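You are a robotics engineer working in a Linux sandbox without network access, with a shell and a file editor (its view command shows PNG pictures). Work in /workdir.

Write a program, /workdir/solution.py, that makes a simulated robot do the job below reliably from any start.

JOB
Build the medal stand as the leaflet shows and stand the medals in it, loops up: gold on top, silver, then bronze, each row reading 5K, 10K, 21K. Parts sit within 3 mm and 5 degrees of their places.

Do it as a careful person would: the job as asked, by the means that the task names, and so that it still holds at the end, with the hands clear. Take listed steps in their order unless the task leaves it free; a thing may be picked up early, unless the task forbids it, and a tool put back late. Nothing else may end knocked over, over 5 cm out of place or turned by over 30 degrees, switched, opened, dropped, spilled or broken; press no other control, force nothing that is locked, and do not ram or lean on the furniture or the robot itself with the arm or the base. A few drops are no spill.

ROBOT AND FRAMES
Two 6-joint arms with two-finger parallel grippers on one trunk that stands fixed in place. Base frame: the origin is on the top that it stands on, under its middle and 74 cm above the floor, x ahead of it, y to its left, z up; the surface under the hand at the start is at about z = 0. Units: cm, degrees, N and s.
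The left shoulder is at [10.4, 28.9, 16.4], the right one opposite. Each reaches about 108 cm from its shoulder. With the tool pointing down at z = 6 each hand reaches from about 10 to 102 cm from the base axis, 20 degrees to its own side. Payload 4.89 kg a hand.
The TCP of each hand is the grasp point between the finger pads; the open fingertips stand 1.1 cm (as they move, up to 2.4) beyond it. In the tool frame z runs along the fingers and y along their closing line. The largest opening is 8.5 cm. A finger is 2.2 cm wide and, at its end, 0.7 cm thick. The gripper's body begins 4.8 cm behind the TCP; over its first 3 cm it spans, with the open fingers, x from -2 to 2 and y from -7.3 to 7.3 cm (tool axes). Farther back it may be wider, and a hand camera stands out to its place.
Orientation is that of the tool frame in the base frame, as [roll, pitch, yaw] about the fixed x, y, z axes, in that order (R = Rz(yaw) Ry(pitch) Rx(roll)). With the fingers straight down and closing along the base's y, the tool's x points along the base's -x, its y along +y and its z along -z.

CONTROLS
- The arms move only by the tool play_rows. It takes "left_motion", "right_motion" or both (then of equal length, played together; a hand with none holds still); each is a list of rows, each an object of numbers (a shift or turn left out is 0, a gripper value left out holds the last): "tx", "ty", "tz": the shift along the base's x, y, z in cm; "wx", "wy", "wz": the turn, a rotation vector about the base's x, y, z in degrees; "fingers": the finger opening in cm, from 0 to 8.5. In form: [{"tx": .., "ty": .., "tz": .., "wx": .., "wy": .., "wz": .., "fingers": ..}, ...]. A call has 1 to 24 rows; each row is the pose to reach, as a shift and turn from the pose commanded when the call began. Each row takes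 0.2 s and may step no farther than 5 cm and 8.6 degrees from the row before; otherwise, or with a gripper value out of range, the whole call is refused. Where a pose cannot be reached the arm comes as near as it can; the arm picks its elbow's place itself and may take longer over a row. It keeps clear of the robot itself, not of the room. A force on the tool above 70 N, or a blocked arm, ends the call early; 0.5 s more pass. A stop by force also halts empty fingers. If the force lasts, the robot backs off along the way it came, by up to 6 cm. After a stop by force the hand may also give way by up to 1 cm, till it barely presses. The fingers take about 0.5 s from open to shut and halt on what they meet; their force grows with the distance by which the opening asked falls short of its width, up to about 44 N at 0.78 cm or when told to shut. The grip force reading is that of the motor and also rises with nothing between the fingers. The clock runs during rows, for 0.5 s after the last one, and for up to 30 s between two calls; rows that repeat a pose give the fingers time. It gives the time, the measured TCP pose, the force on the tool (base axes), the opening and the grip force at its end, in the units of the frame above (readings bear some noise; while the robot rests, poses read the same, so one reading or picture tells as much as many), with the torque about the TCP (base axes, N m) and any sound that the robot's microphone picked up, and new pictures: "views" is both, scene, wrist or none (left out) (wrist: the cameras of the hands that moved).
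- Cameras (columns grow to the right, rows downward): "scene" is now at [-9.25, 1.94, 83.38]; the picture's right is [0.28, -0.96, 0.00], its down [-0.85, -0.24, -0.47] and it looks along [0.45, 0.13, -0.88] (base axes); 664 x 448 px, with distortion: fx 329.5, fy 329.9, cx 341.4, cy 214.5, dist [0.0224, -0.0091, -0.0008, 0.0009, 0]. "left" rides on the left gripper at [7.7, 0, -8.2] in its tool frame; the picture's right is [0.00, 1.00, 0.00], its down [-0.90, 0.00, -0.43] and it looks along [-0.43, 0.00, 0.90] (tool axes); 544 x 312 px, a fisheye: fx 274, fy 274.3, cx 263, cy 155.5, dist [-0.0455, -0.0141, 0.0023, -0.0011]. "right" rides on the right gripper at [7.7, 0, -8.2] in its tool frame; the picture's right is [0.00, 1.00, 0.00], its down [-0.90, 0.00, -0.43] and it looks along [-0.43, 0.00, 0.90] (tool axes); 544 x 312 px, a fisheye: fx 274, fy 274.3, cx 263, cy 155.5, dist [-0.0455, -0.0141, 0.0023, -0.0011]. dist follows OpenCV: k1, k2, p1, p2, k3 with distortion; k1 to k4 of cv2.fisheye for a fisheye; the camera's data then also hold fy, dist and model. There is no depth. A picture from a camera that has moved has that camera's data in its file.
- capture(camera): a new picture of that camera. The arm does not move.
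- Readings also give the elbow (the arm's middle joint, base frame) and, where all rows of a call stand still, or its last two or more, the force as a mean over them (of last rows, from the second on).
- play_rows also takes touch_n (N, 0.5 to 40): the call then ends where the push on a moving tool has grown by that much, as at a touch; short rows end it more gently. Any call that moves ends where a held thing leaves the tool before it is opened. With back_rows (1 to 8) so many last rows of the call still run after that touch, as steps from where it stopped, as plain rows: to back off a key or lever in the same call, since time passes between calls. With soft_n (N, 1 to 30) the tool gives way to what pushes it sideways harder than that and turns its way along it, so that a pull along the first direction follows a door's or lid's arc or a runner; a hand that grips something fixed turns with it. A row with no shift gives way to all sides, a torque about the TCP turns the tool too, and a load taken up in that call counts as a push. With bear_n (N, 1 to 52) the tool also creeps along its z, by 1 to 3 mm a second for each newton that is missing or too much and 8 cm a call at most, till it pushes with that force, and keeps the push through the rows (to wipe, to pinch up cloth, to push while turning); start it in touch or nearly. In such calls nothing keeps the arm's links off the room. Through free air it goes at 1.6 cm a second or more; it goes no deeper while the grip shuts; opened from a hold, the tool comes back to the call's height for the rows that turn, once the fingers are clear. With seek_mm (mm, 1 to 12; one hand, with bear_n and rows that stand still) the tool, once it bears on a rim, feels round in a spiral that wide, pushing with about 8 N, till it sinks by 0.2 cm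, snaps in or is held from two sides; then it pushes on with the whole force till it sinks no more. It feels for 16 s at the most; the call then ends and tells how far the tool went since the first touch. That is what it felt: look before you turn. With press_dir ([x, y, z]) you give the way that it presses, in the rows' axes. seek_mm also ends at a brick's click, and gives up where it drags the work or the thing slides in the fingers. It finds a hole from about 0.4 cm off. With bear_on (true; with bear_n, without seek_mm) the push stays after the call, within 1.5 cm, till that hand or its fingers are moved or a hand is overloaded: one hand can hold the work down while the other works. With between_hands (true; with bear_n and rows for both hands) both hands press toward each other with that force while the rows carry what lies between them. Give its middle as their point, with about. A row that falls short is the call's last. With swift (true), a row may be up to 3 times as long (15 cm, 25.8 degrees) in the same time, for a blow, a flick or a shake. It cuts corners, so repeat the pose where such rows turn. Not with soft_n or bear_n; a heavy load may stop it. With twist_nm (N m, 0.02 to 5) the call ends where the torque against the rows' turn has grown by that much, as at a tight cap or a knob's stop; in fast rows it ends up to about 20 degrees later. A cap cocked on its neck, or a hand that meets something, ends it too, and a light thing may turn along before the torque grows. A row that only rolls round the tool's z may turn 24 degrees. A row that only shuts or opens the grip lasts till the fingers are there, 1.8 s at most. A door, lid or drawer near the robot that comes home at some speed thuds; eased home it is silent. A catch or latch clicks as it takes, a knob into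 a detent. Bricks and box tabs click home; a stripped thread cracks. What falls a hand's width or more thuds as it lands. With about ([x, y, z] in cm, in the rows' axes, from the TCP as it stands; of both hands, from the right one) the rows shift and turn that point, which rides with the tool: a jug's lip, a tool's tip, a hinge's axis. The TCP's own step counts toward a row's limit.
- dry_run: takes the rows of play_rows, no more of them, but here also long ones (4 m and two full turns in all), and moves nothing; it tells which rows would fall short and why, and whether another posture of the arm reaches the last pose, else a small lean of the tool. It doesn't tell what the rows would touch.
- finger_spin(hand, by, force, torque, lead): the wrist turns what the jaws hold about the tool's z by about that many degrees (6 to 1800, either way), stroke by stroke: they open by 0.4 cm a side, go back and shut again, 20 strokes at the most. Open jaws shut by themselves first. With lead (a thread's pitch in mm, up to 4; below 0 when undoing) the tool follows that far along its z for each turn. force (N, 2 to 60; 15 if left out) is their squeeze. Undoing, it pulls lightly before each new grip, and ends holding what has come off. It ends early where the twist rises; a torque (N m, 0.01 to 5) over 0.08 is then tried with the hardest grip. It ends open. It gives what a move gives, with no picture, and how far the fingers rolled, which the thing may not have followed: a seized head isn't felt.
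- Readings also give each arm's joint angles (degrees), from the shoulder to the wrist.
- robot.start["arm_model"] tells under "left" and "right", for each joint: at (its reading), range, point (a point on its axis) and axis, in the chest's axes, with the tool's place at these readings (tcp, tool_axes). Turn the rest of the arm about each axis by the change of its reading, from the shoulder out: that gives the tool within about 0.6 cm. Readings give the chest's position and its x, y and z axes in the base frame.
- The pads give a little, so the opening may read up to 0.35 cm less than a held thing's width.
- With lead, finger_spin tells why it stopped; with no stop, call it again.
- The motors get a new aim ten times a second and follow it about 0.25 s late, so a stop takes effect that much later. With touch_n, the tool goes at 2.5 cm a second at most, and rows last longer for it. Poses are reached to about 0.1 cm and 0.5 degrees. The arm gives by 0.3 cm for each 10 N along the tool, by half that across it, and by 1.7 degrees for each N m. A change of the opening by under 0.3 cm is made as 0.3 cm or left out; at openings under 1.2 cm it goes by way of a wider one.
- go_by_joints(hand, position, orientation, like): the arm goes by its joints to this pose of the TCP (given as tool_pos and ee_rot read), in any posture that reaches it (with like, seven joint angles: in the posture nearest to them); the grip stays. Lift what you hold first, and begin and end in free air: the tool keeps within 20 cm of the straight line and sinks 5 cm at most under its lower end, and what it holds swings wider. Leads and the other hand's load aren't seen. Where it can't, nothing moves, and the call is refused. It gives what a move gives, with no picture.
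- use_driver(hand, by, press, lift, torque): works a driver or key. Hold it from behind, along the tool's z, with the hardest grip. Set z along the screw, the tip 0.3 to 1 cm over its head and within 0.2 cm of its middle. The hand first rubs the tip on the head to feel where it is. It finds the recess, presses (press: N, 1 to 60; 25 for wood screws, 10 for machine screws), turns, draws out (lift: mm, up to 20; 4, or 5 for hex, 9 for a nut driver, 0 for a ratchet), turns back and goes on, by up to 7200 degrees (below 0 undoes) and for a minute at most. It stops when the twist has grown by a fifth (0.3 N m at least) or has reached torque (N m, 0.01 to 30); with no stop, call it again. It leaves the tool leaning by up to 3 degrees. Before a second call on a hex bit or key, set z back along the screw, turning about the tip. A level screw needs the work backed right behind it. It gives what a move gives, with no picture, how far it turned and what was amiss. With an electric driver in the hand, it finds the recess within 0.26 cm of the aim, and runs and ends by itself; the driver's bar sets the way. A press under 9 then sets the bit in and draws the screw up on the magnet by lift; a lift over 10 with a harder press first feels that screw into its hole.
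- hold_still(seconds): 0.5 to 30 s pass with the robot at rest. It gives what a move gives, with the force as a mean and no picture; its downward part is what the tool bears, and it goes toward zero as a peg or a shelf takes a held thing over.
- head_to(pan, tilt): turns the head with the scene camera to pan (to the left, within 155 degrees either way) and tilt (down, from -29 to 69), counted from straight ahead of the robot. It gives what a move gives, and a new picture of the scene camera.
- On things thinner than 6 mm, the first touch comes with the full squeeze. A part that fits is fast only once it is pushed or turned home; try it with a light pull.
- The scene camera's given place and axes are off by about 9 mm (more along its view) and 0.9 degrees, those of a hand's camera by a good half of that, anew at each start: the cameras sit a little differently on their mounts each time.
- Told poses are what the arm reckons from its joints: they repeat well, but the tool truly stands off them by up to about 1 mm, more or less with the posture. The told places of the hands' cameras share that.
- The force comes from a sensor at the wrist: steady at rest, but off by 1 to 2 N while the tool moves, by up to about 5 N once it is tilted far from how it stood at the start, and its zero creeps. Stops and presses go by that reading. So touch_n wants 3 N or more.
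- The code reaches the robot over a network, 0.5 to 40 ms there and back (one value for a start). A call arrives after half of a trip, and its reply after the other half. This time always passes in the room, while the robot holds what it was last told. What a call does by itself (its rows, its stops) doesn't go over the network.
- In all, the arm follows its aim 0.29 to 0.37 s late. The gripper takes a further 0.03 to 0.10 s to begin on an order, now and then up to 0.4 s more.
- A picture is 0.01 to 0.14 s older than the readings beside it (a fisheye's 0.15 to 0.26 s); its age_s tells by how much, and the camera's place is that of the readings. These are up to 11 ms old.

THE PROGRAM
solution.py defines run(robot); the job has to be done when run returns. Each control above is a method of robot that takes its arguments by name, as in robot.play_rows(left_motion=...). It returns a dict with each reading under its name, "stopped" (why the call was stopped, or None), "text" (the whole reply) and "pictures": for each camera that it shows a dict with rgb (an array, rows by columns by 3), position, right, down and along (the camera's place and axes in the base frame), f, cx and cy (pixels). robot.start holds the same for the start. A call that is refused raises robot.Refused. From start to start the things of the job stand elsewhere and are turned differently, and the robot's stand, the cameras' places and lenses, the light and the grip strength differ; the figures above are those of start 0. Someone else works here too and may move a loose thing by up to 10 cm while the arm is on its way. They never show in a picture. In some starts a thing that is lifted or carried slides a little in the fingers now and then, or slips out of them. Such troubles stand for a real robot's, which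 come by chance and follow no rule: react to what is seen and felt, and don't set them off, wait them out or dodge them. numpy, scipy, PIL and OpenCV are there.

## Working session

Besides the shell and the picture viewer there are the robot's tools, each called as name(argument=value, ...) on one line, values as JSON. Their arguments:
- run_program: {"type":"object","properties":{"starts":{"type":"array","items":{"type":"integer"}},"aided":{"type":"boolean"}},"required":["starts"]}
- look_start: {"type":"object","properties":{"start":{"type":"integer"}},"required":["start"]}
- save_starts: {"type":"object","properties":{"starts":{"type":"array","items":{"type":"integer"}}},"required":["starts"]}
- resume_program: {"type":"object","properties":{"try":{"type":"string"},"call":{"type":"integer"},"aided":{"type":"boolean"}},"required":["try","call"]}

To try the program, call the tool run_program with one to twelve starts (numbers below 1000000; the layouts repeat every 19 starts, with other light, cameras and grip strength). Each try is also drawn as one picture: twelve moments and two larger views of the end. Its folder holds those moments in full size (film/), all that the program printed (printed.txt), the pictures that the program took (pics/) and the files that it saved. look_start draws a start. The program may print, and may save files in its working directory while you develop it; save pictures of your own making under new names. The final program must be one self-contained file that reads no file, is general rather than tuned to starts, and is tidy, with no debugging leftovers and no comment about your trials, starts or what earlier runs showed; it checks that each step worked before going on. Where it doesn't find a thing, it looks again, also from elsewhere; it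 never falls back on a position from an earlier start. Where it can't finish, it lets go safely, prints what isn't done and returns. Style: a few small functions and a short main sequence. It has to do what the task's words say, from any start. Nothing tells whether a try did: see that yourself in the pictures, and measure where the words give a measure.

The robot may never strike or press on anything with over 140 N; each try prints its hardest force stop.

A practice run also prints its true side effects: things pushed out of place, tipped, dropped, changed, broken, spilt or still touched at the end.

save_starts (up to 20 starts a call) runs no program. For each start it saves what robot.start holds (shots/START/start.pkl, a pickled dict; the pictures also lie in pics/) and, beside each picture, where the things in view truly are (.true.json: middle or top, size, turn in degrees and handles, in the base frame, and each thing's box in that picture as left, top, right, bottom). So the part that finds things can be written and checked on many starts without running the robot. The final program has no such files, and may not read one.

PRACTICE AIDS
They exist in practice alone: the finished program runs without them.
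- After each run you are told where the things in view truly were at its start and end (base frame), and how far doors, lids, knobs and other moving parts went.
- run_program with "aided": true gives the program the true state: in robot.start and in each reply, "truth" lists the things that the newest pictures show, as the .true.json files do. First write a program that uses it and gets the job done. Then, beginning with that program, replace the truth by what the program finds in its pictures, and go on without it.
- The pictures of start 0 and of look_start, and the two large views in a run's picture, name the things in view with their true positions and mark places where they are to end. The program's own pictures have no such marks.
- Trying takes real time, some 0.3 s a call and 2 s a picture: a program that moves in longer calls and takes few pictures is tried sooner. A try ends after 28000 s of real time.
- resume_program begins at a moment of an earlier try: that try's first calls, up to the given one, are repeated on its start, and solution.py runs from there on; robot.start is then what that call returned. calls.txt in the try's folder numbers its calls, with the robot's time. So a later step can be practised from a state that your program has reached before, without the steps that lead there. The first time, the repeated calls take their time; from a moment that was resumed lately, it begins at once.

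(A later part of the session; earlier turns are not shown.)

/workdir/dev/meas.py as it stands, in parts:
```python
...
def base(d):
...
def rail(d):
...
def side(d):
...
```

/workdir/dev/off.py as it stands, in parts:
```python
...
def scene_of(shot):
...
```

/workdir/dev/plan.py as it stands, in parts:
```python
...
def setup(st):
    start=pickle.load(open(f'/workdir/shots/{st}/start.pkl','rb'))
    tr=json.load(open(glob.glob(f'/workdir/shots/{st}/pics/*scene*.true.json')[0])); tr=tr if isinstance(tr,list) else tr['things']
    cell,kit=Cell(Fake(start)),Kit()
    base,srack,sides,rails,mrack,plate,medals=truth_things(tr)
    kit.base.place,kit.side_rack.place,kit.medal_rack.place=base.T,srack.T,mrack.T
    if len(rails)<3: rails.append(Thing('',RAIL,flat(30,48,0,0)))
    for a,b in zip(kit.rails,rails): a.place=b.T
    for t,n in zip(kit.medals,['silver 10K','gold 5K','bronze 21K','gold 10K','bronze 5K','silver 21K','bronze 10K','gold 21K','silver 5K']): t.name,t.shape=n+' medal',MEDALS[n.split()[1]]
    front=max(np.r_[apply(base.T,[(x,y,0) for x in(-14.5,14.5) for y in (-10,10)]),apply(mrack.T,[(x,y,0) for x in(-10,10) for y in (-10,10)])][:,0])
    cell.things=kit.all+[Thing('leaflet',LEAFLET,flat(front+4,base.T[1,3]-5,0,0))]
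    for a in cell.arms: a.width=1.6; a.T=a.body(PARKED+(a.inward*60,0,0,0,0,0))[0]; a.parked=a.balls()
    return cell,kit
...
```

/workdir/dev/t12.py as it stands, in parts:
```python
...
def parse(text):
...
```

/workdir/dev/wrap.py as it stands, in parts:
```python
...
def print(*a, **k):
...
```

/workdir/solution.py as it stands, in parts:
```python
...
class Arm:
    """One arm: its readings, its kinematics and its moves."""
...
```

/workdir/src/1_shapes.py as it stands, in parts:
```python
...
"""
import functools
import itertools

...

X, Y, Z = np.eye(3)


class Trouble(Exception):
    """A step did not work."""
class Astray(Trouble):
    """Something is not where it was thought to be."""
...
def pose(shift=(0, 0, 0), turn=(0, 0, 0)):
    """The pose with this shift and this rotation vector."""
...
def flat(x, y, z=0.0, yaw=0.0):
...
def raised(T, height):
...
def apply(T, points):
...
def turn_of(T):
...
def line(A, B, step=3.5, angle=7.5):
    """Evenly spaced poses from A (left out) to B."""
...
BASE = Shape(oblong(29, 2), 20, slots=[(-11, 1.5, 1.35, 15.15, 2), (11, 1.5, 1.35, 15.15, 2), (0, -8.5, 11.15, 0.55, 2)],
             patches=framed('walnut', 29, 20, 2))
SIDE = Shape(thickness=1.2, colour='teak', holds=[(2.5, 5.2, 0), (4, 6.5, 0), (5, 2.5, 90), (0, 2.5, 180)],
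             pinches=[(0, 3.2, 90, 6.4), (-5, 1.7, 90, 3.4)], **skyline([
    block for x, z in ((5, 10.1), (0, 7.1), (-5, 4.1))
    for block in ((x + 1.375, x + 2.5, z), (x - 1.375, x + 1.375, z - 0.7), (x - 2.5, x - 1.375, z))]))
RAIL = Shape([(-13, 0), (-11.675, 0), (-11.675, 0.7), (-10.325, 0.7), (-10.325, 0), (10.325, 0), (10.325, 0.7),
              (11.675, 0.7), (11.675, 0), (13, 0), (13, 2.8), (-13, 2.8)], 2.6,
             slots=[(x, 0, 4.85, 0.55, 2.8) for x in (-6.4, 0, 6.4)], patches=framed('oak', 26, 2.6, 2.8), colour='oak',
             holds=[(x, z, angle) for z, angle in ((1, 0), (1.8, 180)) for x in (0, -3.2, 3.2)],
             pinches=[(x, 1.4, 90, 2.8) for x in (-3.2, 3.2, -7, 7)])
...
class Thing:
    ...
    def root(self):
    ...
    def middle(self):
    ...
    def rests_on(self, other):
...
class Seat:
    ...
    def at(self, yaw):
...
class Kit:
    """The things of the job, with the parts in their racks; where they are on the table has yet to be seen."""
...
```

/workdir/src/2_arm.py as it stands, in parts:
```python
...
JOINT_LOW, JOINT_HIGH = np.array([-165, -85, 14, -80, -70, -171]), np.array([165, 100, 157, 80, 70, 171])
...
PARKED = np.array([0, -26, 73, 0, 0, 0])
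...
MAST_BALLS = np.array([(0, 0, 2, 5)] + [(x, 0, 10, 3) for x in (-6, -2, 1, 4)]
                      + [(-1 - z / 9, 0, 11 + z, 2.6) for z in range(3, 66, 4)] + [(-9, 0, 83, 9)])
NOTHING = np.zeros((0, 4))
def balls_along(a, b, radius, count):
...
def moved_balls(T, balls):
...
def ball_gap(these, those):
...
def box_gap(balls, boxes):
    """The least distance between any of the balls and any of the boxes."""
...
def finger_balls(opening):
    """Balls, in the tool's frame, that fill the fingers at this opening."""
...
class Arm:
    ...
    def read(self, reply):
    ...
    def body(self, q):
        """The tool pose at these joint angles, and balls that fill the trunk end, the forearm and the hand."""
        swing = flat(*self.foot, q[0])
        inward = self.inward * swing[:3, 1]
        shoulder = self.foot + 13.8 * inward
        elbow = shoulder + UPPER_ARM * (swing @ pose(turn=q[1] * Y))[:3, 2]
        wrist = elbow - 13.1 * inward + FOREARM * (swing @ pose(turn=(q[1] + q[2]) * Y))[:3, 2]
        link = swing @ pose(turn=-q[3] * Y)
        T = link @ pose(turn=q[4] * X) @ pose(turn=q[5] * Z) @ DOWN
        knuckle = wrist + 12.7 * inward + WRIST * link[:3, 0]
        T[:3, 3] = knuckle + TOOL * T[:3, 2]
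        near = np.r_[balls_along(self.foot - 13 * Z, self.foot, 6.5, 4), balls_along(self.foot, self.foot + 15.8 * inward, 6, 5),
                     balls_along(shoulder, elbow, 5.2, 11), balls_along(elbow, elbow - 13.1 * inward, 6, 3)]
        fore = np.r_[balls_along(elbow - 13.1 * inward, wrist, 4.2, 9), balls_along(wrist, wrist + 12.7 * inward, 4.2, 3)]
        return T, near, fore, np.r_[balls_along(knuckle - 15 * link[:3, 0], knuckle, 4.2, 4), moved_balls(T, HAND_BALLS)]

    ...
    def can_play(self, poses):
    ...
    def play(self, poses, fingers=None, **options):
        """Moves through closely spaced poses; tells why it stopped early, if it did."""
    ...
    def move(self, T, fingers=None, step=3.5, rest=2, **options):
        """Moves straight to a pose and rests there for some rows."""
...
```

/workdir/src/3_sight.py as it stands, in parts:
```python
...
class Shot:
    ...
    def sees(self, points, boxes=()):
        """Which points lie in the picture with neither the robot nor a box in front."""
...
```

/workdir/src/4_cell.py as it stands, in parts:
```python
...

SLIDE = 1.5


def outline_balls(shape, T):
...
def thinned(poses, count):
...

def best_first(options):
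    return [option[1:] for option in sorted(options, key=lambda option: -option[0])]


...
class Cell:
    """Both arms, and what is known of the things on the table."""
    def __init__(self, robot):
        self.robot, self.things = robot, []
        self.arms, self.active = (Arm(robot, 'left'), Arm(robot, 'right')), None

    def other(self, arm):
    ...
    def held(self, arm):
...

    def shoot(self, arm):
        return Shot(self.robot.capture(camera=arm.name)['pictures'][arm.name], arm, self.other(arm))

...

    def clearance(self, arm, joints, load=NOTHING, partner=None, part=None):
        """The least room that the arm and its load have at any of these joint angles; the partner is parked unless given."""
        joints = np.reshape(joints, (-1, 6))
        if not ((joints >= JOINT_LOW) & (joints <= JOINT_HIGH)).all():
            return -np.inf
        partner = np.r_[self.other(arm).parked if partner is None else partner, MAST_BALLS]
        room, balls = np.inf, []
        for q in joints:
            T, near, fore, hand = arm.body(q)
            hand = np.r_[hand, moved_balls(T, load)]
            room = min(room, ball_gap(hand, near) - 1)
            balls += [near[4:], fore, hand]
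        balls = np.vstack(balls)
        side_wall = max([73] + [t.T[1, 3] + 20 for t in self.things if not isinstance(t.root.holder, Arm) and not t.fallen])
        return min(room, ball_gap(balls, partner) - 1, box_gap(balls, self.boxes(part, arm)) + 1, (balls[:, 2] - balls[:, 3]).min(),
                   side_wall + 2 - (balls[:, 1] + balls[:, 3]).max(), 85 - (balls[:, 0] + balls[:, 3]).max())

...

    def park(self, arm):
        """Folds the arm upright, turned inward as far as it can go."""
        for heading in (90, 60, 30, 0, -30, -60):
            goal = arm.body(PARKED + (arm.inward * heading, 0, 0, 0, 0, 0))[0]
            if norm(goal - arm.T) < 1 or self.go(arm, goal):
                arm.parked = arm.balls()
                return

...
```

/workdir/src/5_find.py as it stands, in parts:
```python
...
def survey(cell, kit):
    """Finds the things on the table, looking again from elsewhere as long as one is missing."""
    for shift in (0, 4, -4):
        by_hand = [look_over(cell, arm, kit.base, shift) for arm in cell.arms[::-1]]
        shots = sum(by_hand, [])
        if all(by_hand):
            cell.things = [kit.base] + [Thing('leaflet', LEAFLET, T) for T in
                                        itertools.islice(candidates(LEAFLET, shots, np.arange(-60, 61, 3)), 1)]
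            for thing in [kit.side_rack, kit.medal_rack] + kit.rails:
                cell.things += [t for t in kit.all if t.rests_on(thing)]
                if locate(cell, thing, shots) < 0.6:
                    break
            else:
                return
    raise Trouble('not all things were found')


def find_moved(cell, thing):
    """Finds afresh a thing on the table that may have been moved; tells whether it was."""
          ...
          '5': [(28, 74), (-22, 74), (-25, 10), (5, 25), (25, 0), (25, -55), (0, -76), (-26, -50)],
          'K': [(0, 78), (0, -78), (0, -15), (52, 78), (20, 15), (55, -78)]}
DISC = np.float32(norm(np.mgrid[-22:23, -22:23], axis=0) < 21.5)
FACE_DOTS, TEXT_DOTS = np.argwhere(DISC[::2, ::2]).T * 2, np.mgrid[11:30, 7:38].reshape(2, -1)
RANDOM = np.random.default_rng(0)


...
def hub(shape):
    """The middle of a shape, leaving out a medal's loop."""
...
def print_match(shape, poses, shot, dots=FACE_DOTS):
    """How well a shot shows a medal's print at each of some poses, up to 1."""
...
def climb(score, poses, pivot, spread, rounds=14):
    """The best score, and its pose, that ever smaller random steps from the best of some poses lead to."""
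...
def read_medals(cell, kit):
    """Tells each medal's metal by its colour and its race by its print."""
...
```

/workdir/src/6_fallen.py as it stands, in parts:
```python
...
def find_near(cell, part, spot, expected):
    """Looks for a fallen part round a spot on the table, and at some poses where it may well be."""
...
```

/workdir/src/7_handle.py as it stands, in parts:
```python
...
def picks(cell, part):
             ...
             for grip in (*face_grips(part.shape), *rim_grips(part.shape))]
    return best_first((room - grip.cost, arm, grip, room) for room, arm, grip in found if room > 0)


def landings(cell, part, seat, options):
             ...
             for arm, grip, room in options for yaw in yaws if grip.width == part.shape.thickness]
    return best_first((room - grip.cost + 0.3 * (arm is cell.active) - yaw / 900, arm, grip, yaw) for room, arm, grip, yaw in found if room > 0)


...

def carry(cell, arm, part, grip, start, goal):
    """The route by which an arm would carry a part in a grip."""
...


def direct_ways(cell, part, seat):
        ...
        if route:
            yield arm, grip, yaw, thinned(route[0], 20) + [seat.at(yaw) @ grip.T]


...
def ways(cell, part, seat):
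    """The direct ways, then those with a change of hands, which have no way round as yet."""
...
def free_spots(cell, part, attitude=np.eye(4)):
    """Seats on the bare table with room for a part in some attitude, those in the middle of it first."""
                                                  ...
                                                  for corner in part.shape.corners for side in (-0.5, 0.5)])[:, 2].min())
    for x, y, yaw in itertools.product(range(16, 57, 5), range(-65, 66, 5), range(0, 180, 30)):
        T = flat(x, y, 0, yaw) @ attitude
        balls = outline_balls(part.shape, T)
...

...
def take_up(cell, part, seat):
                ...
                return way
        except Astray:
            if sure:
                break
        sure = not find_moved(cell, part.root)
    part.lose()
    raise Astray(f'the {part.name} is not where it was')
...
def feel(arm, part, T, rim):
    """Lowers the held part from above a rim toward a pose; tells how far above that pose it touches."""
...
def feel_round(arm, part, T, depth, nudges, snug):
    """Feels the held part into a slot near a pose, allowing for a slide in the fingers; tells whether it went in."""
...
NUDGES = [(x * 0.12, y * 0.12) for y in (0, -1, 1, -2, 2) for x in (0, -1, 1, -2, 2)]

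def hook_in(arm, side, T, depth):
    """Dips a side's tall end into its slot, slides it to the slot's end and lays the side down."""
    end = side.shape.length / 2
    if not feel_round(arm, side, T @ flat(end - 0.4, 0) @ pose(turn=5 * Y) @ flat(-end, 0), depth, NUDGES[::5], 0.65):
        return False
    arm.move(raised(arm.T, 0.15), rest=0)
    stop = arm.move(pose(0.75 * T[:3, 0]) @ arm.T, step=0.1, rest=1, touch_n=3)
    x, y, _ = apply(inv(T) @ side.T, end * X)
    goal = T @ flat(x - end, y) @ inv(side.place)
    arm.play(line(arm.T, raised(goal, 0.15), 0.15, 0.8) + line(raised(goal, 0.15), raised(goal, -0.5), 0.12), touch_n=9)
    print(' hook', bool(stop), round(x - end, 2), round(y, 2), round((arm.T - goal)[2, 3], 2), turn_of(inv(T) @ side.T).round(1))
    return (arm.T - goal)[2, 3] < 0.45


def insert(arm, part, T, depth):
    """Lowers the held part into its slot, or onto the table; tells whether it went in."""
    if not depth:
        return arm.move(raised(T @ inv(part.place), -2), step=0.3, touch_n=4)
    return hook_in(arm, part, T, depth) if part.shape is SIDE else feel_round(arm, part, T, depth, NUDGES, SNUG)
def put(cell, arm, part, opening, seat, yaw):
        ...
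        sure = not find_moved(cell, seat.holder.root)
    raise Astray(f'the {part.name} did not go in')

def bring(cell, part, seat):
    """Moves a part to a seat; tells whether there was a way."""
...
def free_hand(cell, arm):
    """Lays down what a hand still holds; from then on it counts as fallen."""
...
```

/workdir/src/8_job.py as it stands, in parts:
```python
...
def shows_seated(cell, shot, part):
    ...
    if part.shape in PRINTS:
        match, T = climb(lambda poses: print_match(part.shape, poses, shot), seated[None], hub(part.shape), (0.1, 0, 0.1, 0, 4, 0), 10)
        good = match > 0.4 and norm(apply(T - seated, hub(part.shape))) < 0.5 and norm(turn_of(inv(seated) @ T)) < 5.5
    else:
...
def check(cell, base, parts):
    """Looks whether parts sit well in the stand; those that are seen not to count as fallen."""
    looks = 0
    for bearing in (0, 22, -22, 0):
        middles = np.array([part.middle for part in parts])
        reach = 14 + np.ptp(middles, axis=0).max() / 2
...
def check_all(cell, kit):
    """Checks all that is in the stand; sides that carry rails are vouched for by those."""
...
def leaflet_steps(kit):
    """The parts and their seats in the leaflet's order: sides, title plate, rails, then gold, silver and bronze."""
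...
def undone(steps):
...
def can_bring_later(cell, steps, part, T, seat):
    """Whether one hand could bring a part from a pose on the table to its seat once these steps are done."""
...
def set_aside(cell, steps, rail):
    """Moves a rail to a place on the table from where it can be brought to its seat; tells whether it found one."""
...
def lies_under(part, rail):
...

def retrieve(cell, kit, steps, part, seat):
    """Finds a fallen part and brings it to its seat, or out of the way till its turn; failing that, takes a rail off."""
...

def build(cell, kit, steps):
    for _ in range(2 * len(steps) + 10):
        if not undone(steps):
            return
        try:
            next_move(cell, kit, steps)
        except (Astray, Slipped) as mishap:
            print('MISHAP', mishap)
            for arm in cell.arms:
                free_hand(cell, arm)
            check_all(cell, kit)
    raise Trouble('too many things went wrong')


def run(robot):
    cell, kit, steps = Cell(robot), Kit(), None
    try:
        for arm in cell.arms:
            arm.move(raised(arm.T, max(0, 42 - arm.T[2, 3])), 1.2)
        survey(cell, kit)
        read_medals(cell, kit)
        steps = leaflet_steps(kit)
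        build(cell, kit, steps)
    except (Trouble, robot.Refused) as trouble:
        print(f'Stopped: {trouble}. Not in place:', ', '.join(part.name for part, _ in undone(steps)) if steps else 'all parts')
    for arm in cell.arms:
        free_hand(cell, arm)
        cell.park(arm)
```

```bash
cd /workdir && export OMP_NUM_THREADS=1; cp -r src old/src_v3 && python3 - <<'EOF'
import re
def sub(f,a,b,cnt=1):
    s=open(f).read(); assert a in s,(f,a); open(f,'w').write(s.replace(a,b) if cnt==0 else s.replace(a,b,cnt))
f='src/2_arm.py'
sub(f,'''        near = np.r_[balls_along(self.foot - 13 * Z, self.foot, 6.5, 4), balls_along(self.foot, self.foot + 15.8 * inward, 6, 5),
                     balls_along(shoulder, elbow, 5.2, 11), balls_along(elbow, elbow - 13.1 * inward, 6, 3)]
''','''        near = np.r_[balls_along(self.foot - 13 * Z, self.foot, 6.5, 4), balls_along(self.foot, self.foot + 15.8 * inward, 6, 5),
                     balls_along(bulge - swing[:3, 0], bulge + swing[:3, 0], 7.4, 2),
                     balls_along(shoulder, elbow, 5.2, 11), balls_along(elbow, elbow - 13.1 * inward, 6, 3)]
''')
sub(f,"        shoulder = self.foot + 13.8 * inward\n","        shoulder, bulge = self.foot + 13.8 * inward, self.foot + 13.3 * inward - 1.5 * Z\n")
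f='src/4_cell.py'
s=open(f).read()
a=s.index('    def clearance('); b=s.index('    def park(')
s=s[:a]+'''    def clearance(self, arm, joints, load=NOTHING, partner=None, part=None, low=False):
        """The least room that the arm and its load have at any of these joint angles; the partner is parked unless given.

        A load that is low, at its seat, may be near the other things.
        """
        joints = np.reshape(joints, (-1, 6))
        if not ((joints >= JOINT_LOW) & (joints <= JOINT_HIGH)).all():
            return -np.inf
        partner = np.r_[self.other(arm).parked if partner is None else partner, MAST_BALLS]
        room, links, hands, loads = np.inf, [], [], []
        for q in joints:
            T, near, fore, hand = arm.body(q)
            links, hands, loads = links + [near[4:], fore], hands + [hand], loads + [moved_balls(T, load)]
            room = min(room, ball_gap(np.r_[hand, loads[-1]], near) - 1 + 0.7 * low)
        balls, boxes = np.vstack(links + hands + ([] if low else loads)), self.boxes(part, arm)
        return min(room, ball_gap(np.vstack([balls] + loads), partner) - 1, box_gap(balls, boxes) + 1, box_gap(np.vstack(links), boxes),
                   (balls[:, 2] - balls[:, 3]).min(), (self.walls - balls[:, :2] - balls[:, 3:]).min())

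    def route(self, arm, start, goal, load=NOTHING, partner=None, part=None):
        """Poses from start to goal: straight up, over by the joints and down till just above the parts; and the rest."""
        load, best = np.r_[load, finger_balls(arm.width)], (0.3, None, None)
        parts = [t for t in self.things if t.shape.holds and not isinstance(t.root.holder, Arm) and not t.rests_on(part)]
        tallest = max([0] + [apply(t.T, t.shape.corners)[:, 2].max() for t in parts])
        least = [max(0, tallest + 1.5 - (moved_balls(T, load)[:, 2] - load[:, 3]).min()) for T in (start, goal)]
        for height, heading in DETOURS:
            top, over = (raised(T, max(up, height - T[2, 3])) for T, up in zip((start, goal), least))
            upright = [arm.joints(T) for T in line(start, top, 4) + line(goal, over, 4)]
            a, b = arm.joints(top), arm.joints(over)
            room = self.clearance(arm, upright, load, partner, part, low=True) + 0.3
            if room > 0.3:
                via = [] if heading is None else [PARKED + (arm.inward * heading, 0, 0, 0, 0, (a[5] + b[5]) / 2)]
                joints = np.vstack([sweep(p, q)[1:] for p, q in zip([a] + via, via + [b])])
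                room = min(room + 1, self.clearance(arm, joints, load, partner, part))
                best = max(best, (room - height / 60, top, joints), key=lambda found: found[0])
            if room > 2.5 or height == 57 and best[1] is not None:
                break
        if best[1] is None:
            return None
        poses = [start]
        for T in [best[1]] + [arm.body(q)[0] for q in best[2]] + [raised(goal, least[1])]:
            poses += line(poses[-1], T, 4.5, 8)
        return poses[1:], line(poses[-1], goal, 1.5) if least[1] else []

    def go(self, arm, goal, fingers=None):
        """Takes the tool to a pose by a clear way, if there is one; down among the parts it goes by feel."""
        part, start = self.held(arm), arm.T
        route = self.route(arm, start, goal, self.load(part, inv(part.place)) if part else NOTHING, self.other(arm).balls())
        if not route or not arm.can_play(thinned(route[0] + route[1], 24)):
            return False
        free, low = route
        if arm.play(free + [goal] * 2 * (not low), fingers) or low and arm.play(low + [goal] * 2, touch_n=8):
            reached = np.argmin([norm(T - arm.T) for T in free])
            arm.move(([start] + free)[max(reached - 1, 0)], step=1.5)
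            raise Astray('something is in the way')
        return True

'''+s[b:]
s=s.replace('''SLIDE = 1.5
''','''SLIDE = 1.5
DETOURS = [(height, None) for height in (0, 22, 28, 36, 46, 57)] + list(itertools.product((28, 57), (50, 20, -10, -40)))
''')
s=s.replace('''def best_first(''','''def sweep(a, b):
    """Closely spaced joint angles from a to b."""
    change = np.abs(b - a)
    return np.linspace(a, b, 2 + int(max(change[0] + change[3:].sum(), 2 * change[:3].max()) / 7))


def best_first(''',1)
s=s.replace("self.robot, self.things = robot, []","self.robot, self.things, self.walls = robot, [], np.array([78.0, 69.0])")
open(f,'w').write(s)
f='src/5_find.py'
sub(f,"        if all(by_hand):\n","        if all(by_hand):\n            cell.walls[1] = max(69, kit.base.T[1, 3] + 70)\n")
f='src/7_handle.py'
sub(f,"range(-65, 66, 5), range(0, 180, 30)):\n        T = flat(x, y, 0, yaw) @ attitude","cell.walls[1] - np.arange(20, 121, 5), range(0, 180, 30)):\n        T = flat(x, y, 0, yaw) @ attitude")
sub(f,"yield arm, grip, yaw, thinned(route[0], 20) + [seat.at(yaw) @ grip.T]","yield arm, grip, yaw, thinned(route[0], 18) + [entry(part, seat.at(yaw)) @ grip.T, raised(seat.at(yaw) @ grip.T, -0.6)]")
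sub(f,'''def carry(''','''def entry(part, T):
    """The pose in which a part enters its seat: a side dips its tall end, a little short of the slot's end."""
    end = part.shape.length / 2
    return T @ flat(end - 0.4, 0) @ pose(turn=5 * Y) @ flat(-end, 0) if part.shape is SIDE else T


def carry(''')
s=open(f).read()
a=s.index('def hook_in('); b=s.index('def insert(')
s=s[:a]+'''def hook_in(arm, side, T, depth):
    """Dips a side's tall end into its slot, slides it to the slot's end and lays the side down."""
    if not feel_round(arm, side, entry(side, T), depth, NUDGES[::5], 0.65):
        return False
    arm.move(raised(arm.T, 0.15), rest=0)
    stop = arm.move(pose(0.75 * T[:3, 0]) @ arm.T, step=0.1, rest=1, touch_n=3)
    x, y, _ = apply(inv(T) @ side.T, side.shape.length / 2 * X) - side.shape.length / 2 * X
    for nudge in (0.02, 0.12, -0.08, 0.22):
        goal = T @ flat(x + nudge, y) @ inv(side.place)
        above = raised(goal, 0.15 if nudge == 0.02 else 0.4)
        arm.play(line(arm.T, above, 0.15, 0.8) + line(above, raised(goal, -0.5), 0.12), touch_n=9)
        print(' hook', bool(stop), round(x, 2), round(y, 2), round((arm.T - goal)[2, 3], 2), turn_of(inv(T) @ side.T).round(1))
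        if (arm.T - goal)[2, 3] < 0.2:
            return True
    return False


'''+s[b:]
open(f,'w').write(s)
EOF
sed -i 's/cell.things=kit.all+/cell.walls[1]=max(69,base.T[1,3]+70); cell.things=kit.all+/' dev/plan.py
(python3 dev/plan.py "range(0,19,2)" > /tmp/p1.txt 2>&1 &  python3 dev/plan.py "range(1,19,2)" > /tmp/p2.txt 2>&1; wait); cat /tmp/p1.txt /tmp/p2.txt | sort -n
```

```text
0 r0.0h24 r0.0h23 r0.0h21 l0.4h20 l0.4h19 l0.0h19 l0.0h25 l0.0h30 l0.0h28 l0.0h28 l0.0h29 l0.0h26 l0.0h28 l0.0h28 l0.0h26 9s
1 *l1.2h36 *l0.4h42 *l1.2h19 r0.5h25 r0.0h23 r0.0h24 r0.0h36 r0.0h56 r1.7h59 r0.0h26 r0.0h31 r0.0h29 l0.0h29 r0.0h31 r0.0h27 l0.0h29 l0.0h30 r0.0h27 138s
2 r0.0h23 r0.0h25 r0.0h21 l0.0h20 l0.0h28 l0.0h23 l0.0h25 l0.0h30 l0.0h28 l0.0h30 l0.0h30 l0.0h27 l0.0h31 l0.0h32 l0.0h27 9s
3 l0.0h25 l0.0h23 l0.8h19 l0.0h23 l0.0h36 l0.0h29 l0.4h22 r0.0h26 r0.0h26 r0.0h27 r0.4h28 r0.0h26 r0.0h28 r0.0h27 l0.0h29 9s
4 r0.0h24 r0.0h24 l0.0h21 l0.0h29 l0.0h21 l0.4h21 l0.0h22 l0.0h28 l0.0h28 l0.0h27 l0.0h28 l0.0h28 l0.0h28 l0.0h31 l0.0h28 8s
5 *l0.5h20 *l0.0h37 *l0.0h57 l0.0h36 r0.0h24 r0.0h20 r0.0h20 r0.0h23 r0.0h25 r0.0h24 r0.0h29 r0.0h27 r0.0h26 r0.0h28 r0.0h26 r0.0h27 r0.0h27 r0.0h26 45s
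6 r0.8h25 r0.0h23 l0.0h20 l0.0h22 l0.0h29 l0.0h29 l0.0h25 l0.0h32 l0.0h30 l0.0h28 l0.0h30 l0.0h27 l0.0h28 r0.0h26 r0.0h26 9s
7 r0.0h25 r0.0h26 l0.0h22 l0.0h19 l0.0h28 l0.0h36 l0.0h22 l0.0h28 l0.0h27 l0.0h27 l0.0h28 l0.0h27 l0.0h28 l0.0h30 l0.0h27 9s
8 l0.0h24 l0.0h23 l0.0h22 l0.0h20 l0.0h21 l0.0h37 l0.0h23 l0.0h30 l0.0h30 l0.0h29 l0.0h29 l0.0h28 l0.0h29 r0.0h28 r0.0h27 8s
9 l0.5h25 l0.0h24 l0.0h20 l0.0h37 l0.0h30 l0.4h22 l0.0h25 l0.0h31 l0.0h28 l0.0h28 l0.0h29 l0.0h27 l0.0h28 l0.0h29 l0.0h26 9s
10 l0.0h23 l0.0h23 l0.0h20 l0.0h22 l0.0h20 l0.0h19 l0.0h26 l0.0h31 l0.0h28 l0.0h28 l0.0h30 l0.0h27 l0.0h28 l0.0h29 l0.0h26 8s
11 r0.0h24 r0.0h25 l0.0h21 l0.0h22 l0.0h28 l0.0h37 l0.0h23 l0.0h27 l0.0h26 l0.0h27 l0.0h27 l0.0h26 l0.0h28 l0.0h28 l0.0h26 10s
12 l0.0h23 l0.0h25 l0.0h22 l0.0h20 l0.4h21 l0.8h28 l0.0h23 l0.0h28 l0.0h26 l0.0h28 l0.0h29 l0.0h26 l0.0h29 l0.0h30 l0.0h26 8s
13 r0.0h24 r0.0h23 r0.0h21 l0.0h28 l0.0h20 l0.0h20 l0.0h26 l0.0h31 l0.0h28 l0.0h28 l0.0h30 l0.0h27 l0.0h28 l0.0h29 l0.0h26 9s
14 r0.0h24 r0.0h23 r0.0h21 l0.0h20 l0.0h20 l0.0h19 l0.0h26 l0.0h30 l0.0h28 l0.0h29 l0.0h29 l0.0h27 l0.0h28 l0.0h29 l0.0h26 9s
15 l0.0h23 l0.0h25 l0.4h21 r0.0h22 r0.0h27 l0.4h31 l0.0h24 l0.4h29 l0.0h27 l0.0h29 l0.4h29 l0.0h26 l0.0h30 r0.0h27 l0.0h26 8s
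16 l0.0h24 l0.0h23 l0.0h21 l0.0h30 l0.0h21 l0.0h29 l0.0h22 l0.0h29 l0.0h29 l0.0h28 l0.0h29 l0.0h28 l0.0h28 r0.0h28 r0.0h27 9s
17 l0.0h25 l0.0h23 l0.4h19 l0.0h36 l0.0h20 r0.0h26 r0.4h23 r0.0h26 r0.0h26 r0.0h26 r0.0h27 r0.0h27 r0.0h27 r0.0h26 l0.0h28 9s
18 l0.0h28 l0.0h23 l0.0h20 l0.0h22 l0.0h19 l0.0h21 l0.0h23 l0.0h30 l0.0h29 l0.0h27 l0.0h29 l0.0h27 l0.0h27 r0.0h28 l0.0h27 7s
```

```bash
cd /workdir && export OMP_NUM_THREADS=1; cat > dev/t33.py <<'EOF'
exec(open('/workdir/dev/off.py').read())
res={}
for run in ['011_start0','010_start0','010_start12','010_start13','010_start14','010_start16','010_start17','010_start11']:
    L,cell,shots=load('runs/'+run)
    for sh in shots:
        tag=sh.log['tag']
        if not (tag and tag[0]=='check' or run[2]=='1' and sh.log['by']=='view' and sh.log['n']>280): continue
        things=scene_of(sh); base=[t for t in things if t.shape is BASE][0]
        ms=[t for t in things if t.shape in PRINTS and t.root is base]
        if not ms: continue
        fit(base,[sh],things)
        for m in ms:
            if not sh.sees(m.middle[None])[0]: continue
            tr=None
            if sh.log['truth']:
                u=min(sh.log['truth'],key=lambda u:norm(np.array(u['centre'])-m.middle))
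                if norm(np.array(u['centre'])-m.middle)>0.6: continue
                tr=u.get('tilt')
            S=m.T; row=[]
            for dots in (FACE_DOTS,TEXT_DOTS):
                mt,T=climb(lambda P:print_match(m.shape,P,sh,dots),S[None],hub(m.shape),(0.1,0,0.1,0,4,0),10); row+=[mt,turn_of(inv(S)@T)[1]*np.sign((inv(S)@sh.T)[1,3])]
            p=m.place; mt=fit(m,[sh],things,(0.2,0.02,0.2,0.5,6,0.3),3); row+=[mt,turn_of(inv(S)@m.T)[1]*np.sign((inv(S)@sh.T)[1,3])]; m.place=p
            res.setdefault(m.name.split()[1],[]).append(row+[tr if tr is not None else 0])
for k,v in res.items():
    v=np.array(v,float); ok=v[v[:,-1]<=1]
    print(k,len(v),len(ok),'mean',ok.mean(0).round(2),'sd',ok.std(0).round(2),'min',ok.min(0).round(2),'max',ok.max(0).round(2))
    if k=='5K': print(v[v[:,-1]>1].round(1)[:14])
EOF
python3 dev/t33.py
```

```text
5K 55 43 mean [ 0.61 -0.8   0.79 -1.4   0.59  0.47  0.05] sd [0.09 1.24 0.1  1.45 0.27 1.09 0.21] min [ 0.38 -3.74  0.53 -8.74  0.   -1.6   0.  ] max [0.73 2.64 0.9  0.78 0.85 4.19 1.  ]
[[ 0.7  1.4  0.9  0.4  0.6  1.7  2. ]
 [ 0.6  1.9  0.8 -0.2  0.8  0.2  2. ]
 [ 0.7  0.3  0.9  0.9  0.6  0.3  2. ]
 [ 0.6 -0.2  0.8 -0.3  0.  -2.5  2. ]
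 [ 0.7  1.1  0.9  0.5  0.5  1.8  4. ]
 [ 0.7 -1.5  0.9 -1.5  0.5  0.9  4. ]
 [ 0.7 -3.2  0.9 -3.1  0.8  0.6  3. ]
 [ 0.6 -2.8  0.8 -2.9  0.8 -1.6  3. ]
 [ 0.7 -3.3  0.9 -3.3  0.8 -0.2  3. ]
 [ 0.7  4.4  0.9  3.2  0.6  1.   5. ]
 [ 0.6  3.4  0.8  4.   0.7  2.5  4. ]
 [ 0.7  3.8  0.9  2.8  0.6  3.2  4. ]]
10K 44 39 mean [ 0.74  0.12  0.81 -0.45  0.51  0.07  0.  ] sd [0.08 0.65 0.09 0.6  0.24 0.84 0.  ] min [ 0.51 -1.35  0.5  -1.84  0.   -1.7   0.  ] max [0.84 1.98 0.92 1.19 0.88 1.86 0.  ]
21K 26 26 mean [ 0.72 -1.15  0.78 -1.46  0.46  0.46  0.  ] sd [0.08 0.8  0.09 0.58 0.32 0.87 0.  ] min [ 0.46 -4.15  0.48 -2.46  0.   -1.13  0.  ] max [ 0.84  0.72  0.89 -0.14  0.83  2.68  0.  ]
```

```bash
cd /workdir && export OMP_NUM_THREADS=1; python3 - <<'EOF'
def sub(f,a,b,cnt=1):
    s=open(f).read(); assert a in s,(f,a); open(f,'w').write(s.replace(a,b) if cnt==0 else s.replace(a,b,cnt))
sub('src/5_find.py',"'K': [(0, 78), (0, -78), (0, -15), (52, 78), (20, 15), (55, -78)]}","'K': [(0, 75), (0, -81), (0, -18), (52, 75), (20, 12), (55, -81)]}")
EOF
python3 dev/t33.py | grep -v '^ \|^\['
```

```text
5K 55 43 mean [ 0.61 -0.28  0.8  -0.96  0.59  0.47  0.05] sd [0.09 1.19 0.09 1.47 0.27 1.09 0.21] min [ 0.38 -3.12  0.53 -8.64  0.   -1.6   0.  ] max [0.73 2.6  0.9  1.   0.85 4.19 1.  ]
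10K 44 39 mean [ 0.74  0.54  0.82 -0.06  0.51  0.07  0.  ] sd [0.08 0.69 0.09 0.53 0.24 0.84 0.  ] min [ 0.51 -0.82  0.51 -1.12  0.   -1.7   0.  ] max [0.84 2.07 0.92 1.24 0.88 1.86 0.  ]
21K 26 26 mean [ 0.72 -0.53  0.78 -1.09  0.46  0.46  0.  ] sd [0.08 0.68 0.09 0.57 0.32 0.87 0.  ] min [ 0.46 -1.98  0.48 -1.74  0.   -1.13  0.  ] max [0.84 0.65 0.89 0.51 0.83 2.68 0.  ]
```

```bash
cd /workdir && export OMP_NUM_THREADS=1; python3 - <<'EOF'
def sub(f,a,b,cnt=1):
    s=open(f).read(); assert a in s,(f,a); open(f,'w').write(s.replace(a,b) if cnt==0 else s.replace(a,b,cnt))
sub('src/5_find.py',"'K': [(0, 75), (0, -81), (0, -18), (52, 75), (20, 12), (55, -81)]}","'K': [(0, 72), (0, -84), (0, -21), (52, 72), (20, 9), (55, -84)]}")
f='src/8_job.py'
sub(f,"print_match(part.shape, poses, shot), seated[None]","print_match(part.shape, poses, shot, TEXT_DOTS), seated[None]")
sub(f,"good = match > 0.4 and norm(apply(T - seated, hub(part.shape))) < 0.5 and norm(turn_of(inv(seated) @ T)) < 5.5","good = match > 0.45 and norm(apply(T - seated, hub(part.shape))) < 0.4 and norm(turn_of(inv(seated) @ T)) < 4")
sub(f,"    for bearing in (0, 22, -22, 0):\n","    for bearing in (50, -50, 90, 0) if parts[0].shape is SIDE else (0, 22, -22, 0):\n")
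s=open(f).read()
a=s.index('def retrieve('); b=s.index('def build(')
s=s[:a]+'''def is_at(part, seat):
    return any(norm(apply(part.T - seat.at(yaw), part.shape.corners), axis=1).max() < 0.3 for yaw in seat.yaws)


def search(cell, kit, part, seat):
    """Looks for a fallen part: where it was lost, in the stand and the rack, then all over the table."""
    last = part.T
    expected = [last, seat.at(0)] + ([part.home.at(0)] if part.home else [])
    spots = [part.middle, kit.base.middle, kit.medal_rack.middle] + [np.array([34, cell.walls[1] - y, 0]) for y in (54, 86, 22, 118)]
    if any(find_near(cell, part, spot * (1, 1, 0) + 4 * Z, expected) for spot in spots):
        return True
    part.place = last
    return False


def retrieve(cell, kit, steps, part, seat):
    """Finds a fallen part and brings it to its seat, or out of the way till its turn; failing that, takes a rail off."""
    rails = [rail for rail in kit.rails if rail.holder is kit.base]
    if search(cell, kit, part, seat):
        if is_at(part, seat):
            part.place, part.holder, part.fallen = seat.place, seat.holder, False
            return
        goals = [seat] * (undone(steps)[0][0] is part) + ([part.home] if part.home else free_spots(cell, part)[:12:4])
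        if not any(lies_under(part, rail) for rail in rails) and any(bring(cell, part, goal) for goal in goals):
            return check_step(cell, kit, steps, part)
    rails = [rail for rail in rails if norm(part.middle - kit.base.middle) < 22]
    if not any(set_aside(cell, steps, rail) for rail in sorted(rails, key=lambda rail: abs(apply(inv(rail.T), part.middle)[1]))):
        raise Trouble(f'the {part.name} could not be got back')


def check_step(cell, kit, steps, part):
    if part.root is kit.base:
        check(cell, kit.base, [part])
    if not undone(steps):
        check_all(cell, kit)


def clear_the_way(cell, steps):
    """Sets aside a rail that the sides would cut off from the arms, if there is one."""
    return any(set_aside(cell, steps, rail) for i, (rail, seat) in enumerate(steps)
               if rail.shape is RAIL and not can_bring_later(cell, steps[:i], rail, rail.T, seat))


def next_move(cell, kit, steps):
    part, seat = min(undone(steps), key=lambda step: not step[0].fallen)
    if part.fallen:
        retrieve(cell, kit, steps, part, seat)
    elif len(undone(steps)) < len(steps) or not clear_the_way(cell, steps):
        if not bring(cell, part, seat):
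            raise Trouble(f'no hand can take the {part.name} to its place')
        check_step(cell, kit, steps, part)


'''+s[b:]
a=s.index('def build(')
s=s[:a]+'''def build(cell, kit, steps):
    """Goes through the steps; after a mishap it frees the hands and looks the stand over first."""
    mishap = None
    for _ in range(2 * len(steps) + 10):
        try:
            if mishap:
                for arm in cell.arms:
                    free_hand(cell, arm)
                check_all(cell, kit)
            if not undone(steps):
                return
            mishap = next_move(cell, kit, steps)
        except (Astray, Slipped) as trouble:
            print('MISHAP', trouble)
            mishap = trouble
    raise Trouble('too many things went wrong')


def run(robot):
    cell, kit, steps = Cell(robot), Kit(), None
    try:
        for arm in cell.arms:
            arm.move(raised(arm.T, max(0, 42 - arm.T[2, 3])), 1.2)
        survey(cell, kit)
        read_medals(cell, kit)
        steps = leaflet_steps(kit)
        build(cell, kit, steps)
    except (Trouble, robot.Refused) as trouble:
        print(f'Stopped: {trouble}. Not in place:', ', '.join(part.name for part, _ in undone(steps)) if steps else 'all parts')
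    for step, arm in itertools.product((free_hand, Cell.park), cell.arms):
        with contextlib.suppress(Trouble, robot.Refused):
            step(cell, arm)
'''
open(f,'w').write(s)
sub('src/1_shapes.py','import functools\n','import collections\nimport contextlib\nimport functools\n')
sub('src/4_cell.py',"        self.arms, self.active = (Arm(robot, 'left'), Arm(robot, 'right')), None\n","        self.arms, self.active, self.failures = (Arm(robot, 'left'), Arm(robot, 'right')), None, collections.Counter()\n")
sub('src/4_cell.py',"    def shoot(self, arm):","""    def doubt(self, part, arm):
        \"\"\"A random mark against a way by an arm that has failed with this part, so that another is tried.\"\"\"
        return min(self.failures[part, arm], 2) * RANDOM.random()

    def shoot(self, arm):""")
sub('src/5_find.py',"RANDOM = np.random.default_rng(0)\n","")
sub('src/1_shapes.py',"X, Y, Z = np.eye(3)\n","X, Y, Z = np.eye(3)\nRANDOM = np.random.default_rng(0)\n")
f='src/7_handle.py'
sub(f,"return best_first((room - grip.cost, arm, grip, room) for","return best_first((room - grip.cost - cell.doubt(part, arm), arm, grip, room) for")
sub(f,"    return best_first((room - grip.cost + 0.3 * (arm is cell.active) - yaw / 900, arm, grip, yaw) for room, arm, grip, yaw in found if room > 0)",
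"    return best_first((room - grip.cost - cell.doubt(part, arm) + 0.3 * (arm is cell.active) - yaw / 900, arm, grip, yaw)\n                      for room, arm, grip, yaw in found if room > 0)")
sub(f,"    raise Astray(f'the {part.name} did not go in')","    cell.failures[part, arm] += 1\n    raise Astray(f'the {part.name} did not go in')")
sub(f,"""        except Astray:
            if sure:
                break
        sure = not find_moved(cell, part.root)""","""        except Astray:
            cell.failures[part, cell.active] += 1
            if sure:
                break
        sure = not find_moved(cell, part.root)""")
EOF
python3 dev/t33.py | grep -v '^ \|^\['; cat > dev/mk.sh <<'EOF'
#!/bin/bash
cd /workdir; cat src/[1-8]*.py dev/wrap.py dev/$1.py > solution.py; python3 -c "import ast;ast.parse(open('solution.py').read())"
EOF
chmod +x dev/mk.sh; dev/mk.sh m1
cat > dev/sm.py <<'EOF'
"short summary of dbg logs: only what is unusual"
import sys,glob,re,pickle
for run in sorted(sum((glob.glob(f'/workdir/runs/{a}*') for a in sys.argv[1].split(',')),[])):
    out=[]; ways=[]
    for l in open(run+'/dbg.txt'):
        l=l.rstrip(); w=l.split()
        if len(w)<2: continue
        k=w[1]
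        if k=='base' and float(w[-1])>0.85: continue
        if k=='locate' and float(re.search(r'(\d\.\d+) \[',l)[1])>0.6 and int(w[0])<80: continue
        if k=='medals' and l.endswith('True'): continue
        if k=='look':
            m=re.search(r'(\d\.\d+) \[(.*)\]',l)
            if float(m[1])>0.35 and max(abs(float(x)) for x in m[2].split())<0.3: continue
        if k=='take' and abs(float(w[2]))<0.15 and float(w[3])>0.3: continue
        if k=='insert' and l.count(':')==1 and abs(float(l.split(':')[1][:-1]))<0.2: continue
        if k=='hook' and w[2]=='True' and abs(float(w[5]))<0.2: continue
        if k=='check' and 'True' in l: continue
        m=re.match(r'(\d+) (.*) (left|right) (\[.*\]) ([\d.]+) (\w+)',l)
        if m:
            ways.append(m[3][0]); last=re.sub(r' +',' ',l)
            if m[6]=='None': out.append(last); last=None
            continue
        if ways and last: out.append(last); last=None
        out.append(re.sub(r' +',' ',l)[:int(sys.argv[2]) if len(sys.argv)>2 else 170])
    try:
        E=pickle.load(open(run+'/log.pkl','rb'))['events']
        for n,name,kw,text in E:
            for l in text.split('\n'):
                if re.search('leant|blocked|out of reach|thud|left the tool|hardest',l) and 'hardest press' not in l: out.append(f'! {n} {l[:120]}')
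    except Exception as e: out.append('no log')
    print('==',run.split('/')[-1],''.join(ways)); print('\n'.join(out)) if out else 0
EOF
```

```text
5K 55 43 mean [ 0.61  0.53  0.8  -0.42  0.59  0.47  0.05] sd [0.08 0.98 0.09 1.24 0.27 1.09 0.21] min [ 0.38 -2.58  0.54 -6.68  0.   -1.6   0.  ] max [0.72 2.94 0.9  1.09 0.85 4.19 1.  ]
10K 44 39 mean [0.74 1.18 0.82 0.26 0.51 0.07 0.  ] sd [0.08 0.83 0.09 0.58 0.24 0.84 0.  ] min [ 0.51 -0.5   0.52 -0.97  0.   -1.7   0.  ] max [0.84 2.86 0.92 1.43 0.88 1.86 0.  ]
21K 26 26 mean [ 0.72 -0.06  0.79 -0.71  0.46  0.46  0.  ] sd [0.08 0.64 0.09 0.56 0.32 0.87 0.  ] min [ 0.46 -1.72  0.48 -1.54  0.   -1.13  0.  ] max [0.84 0.83 0.89 0.63 0.83 2.68 0.  ]
```

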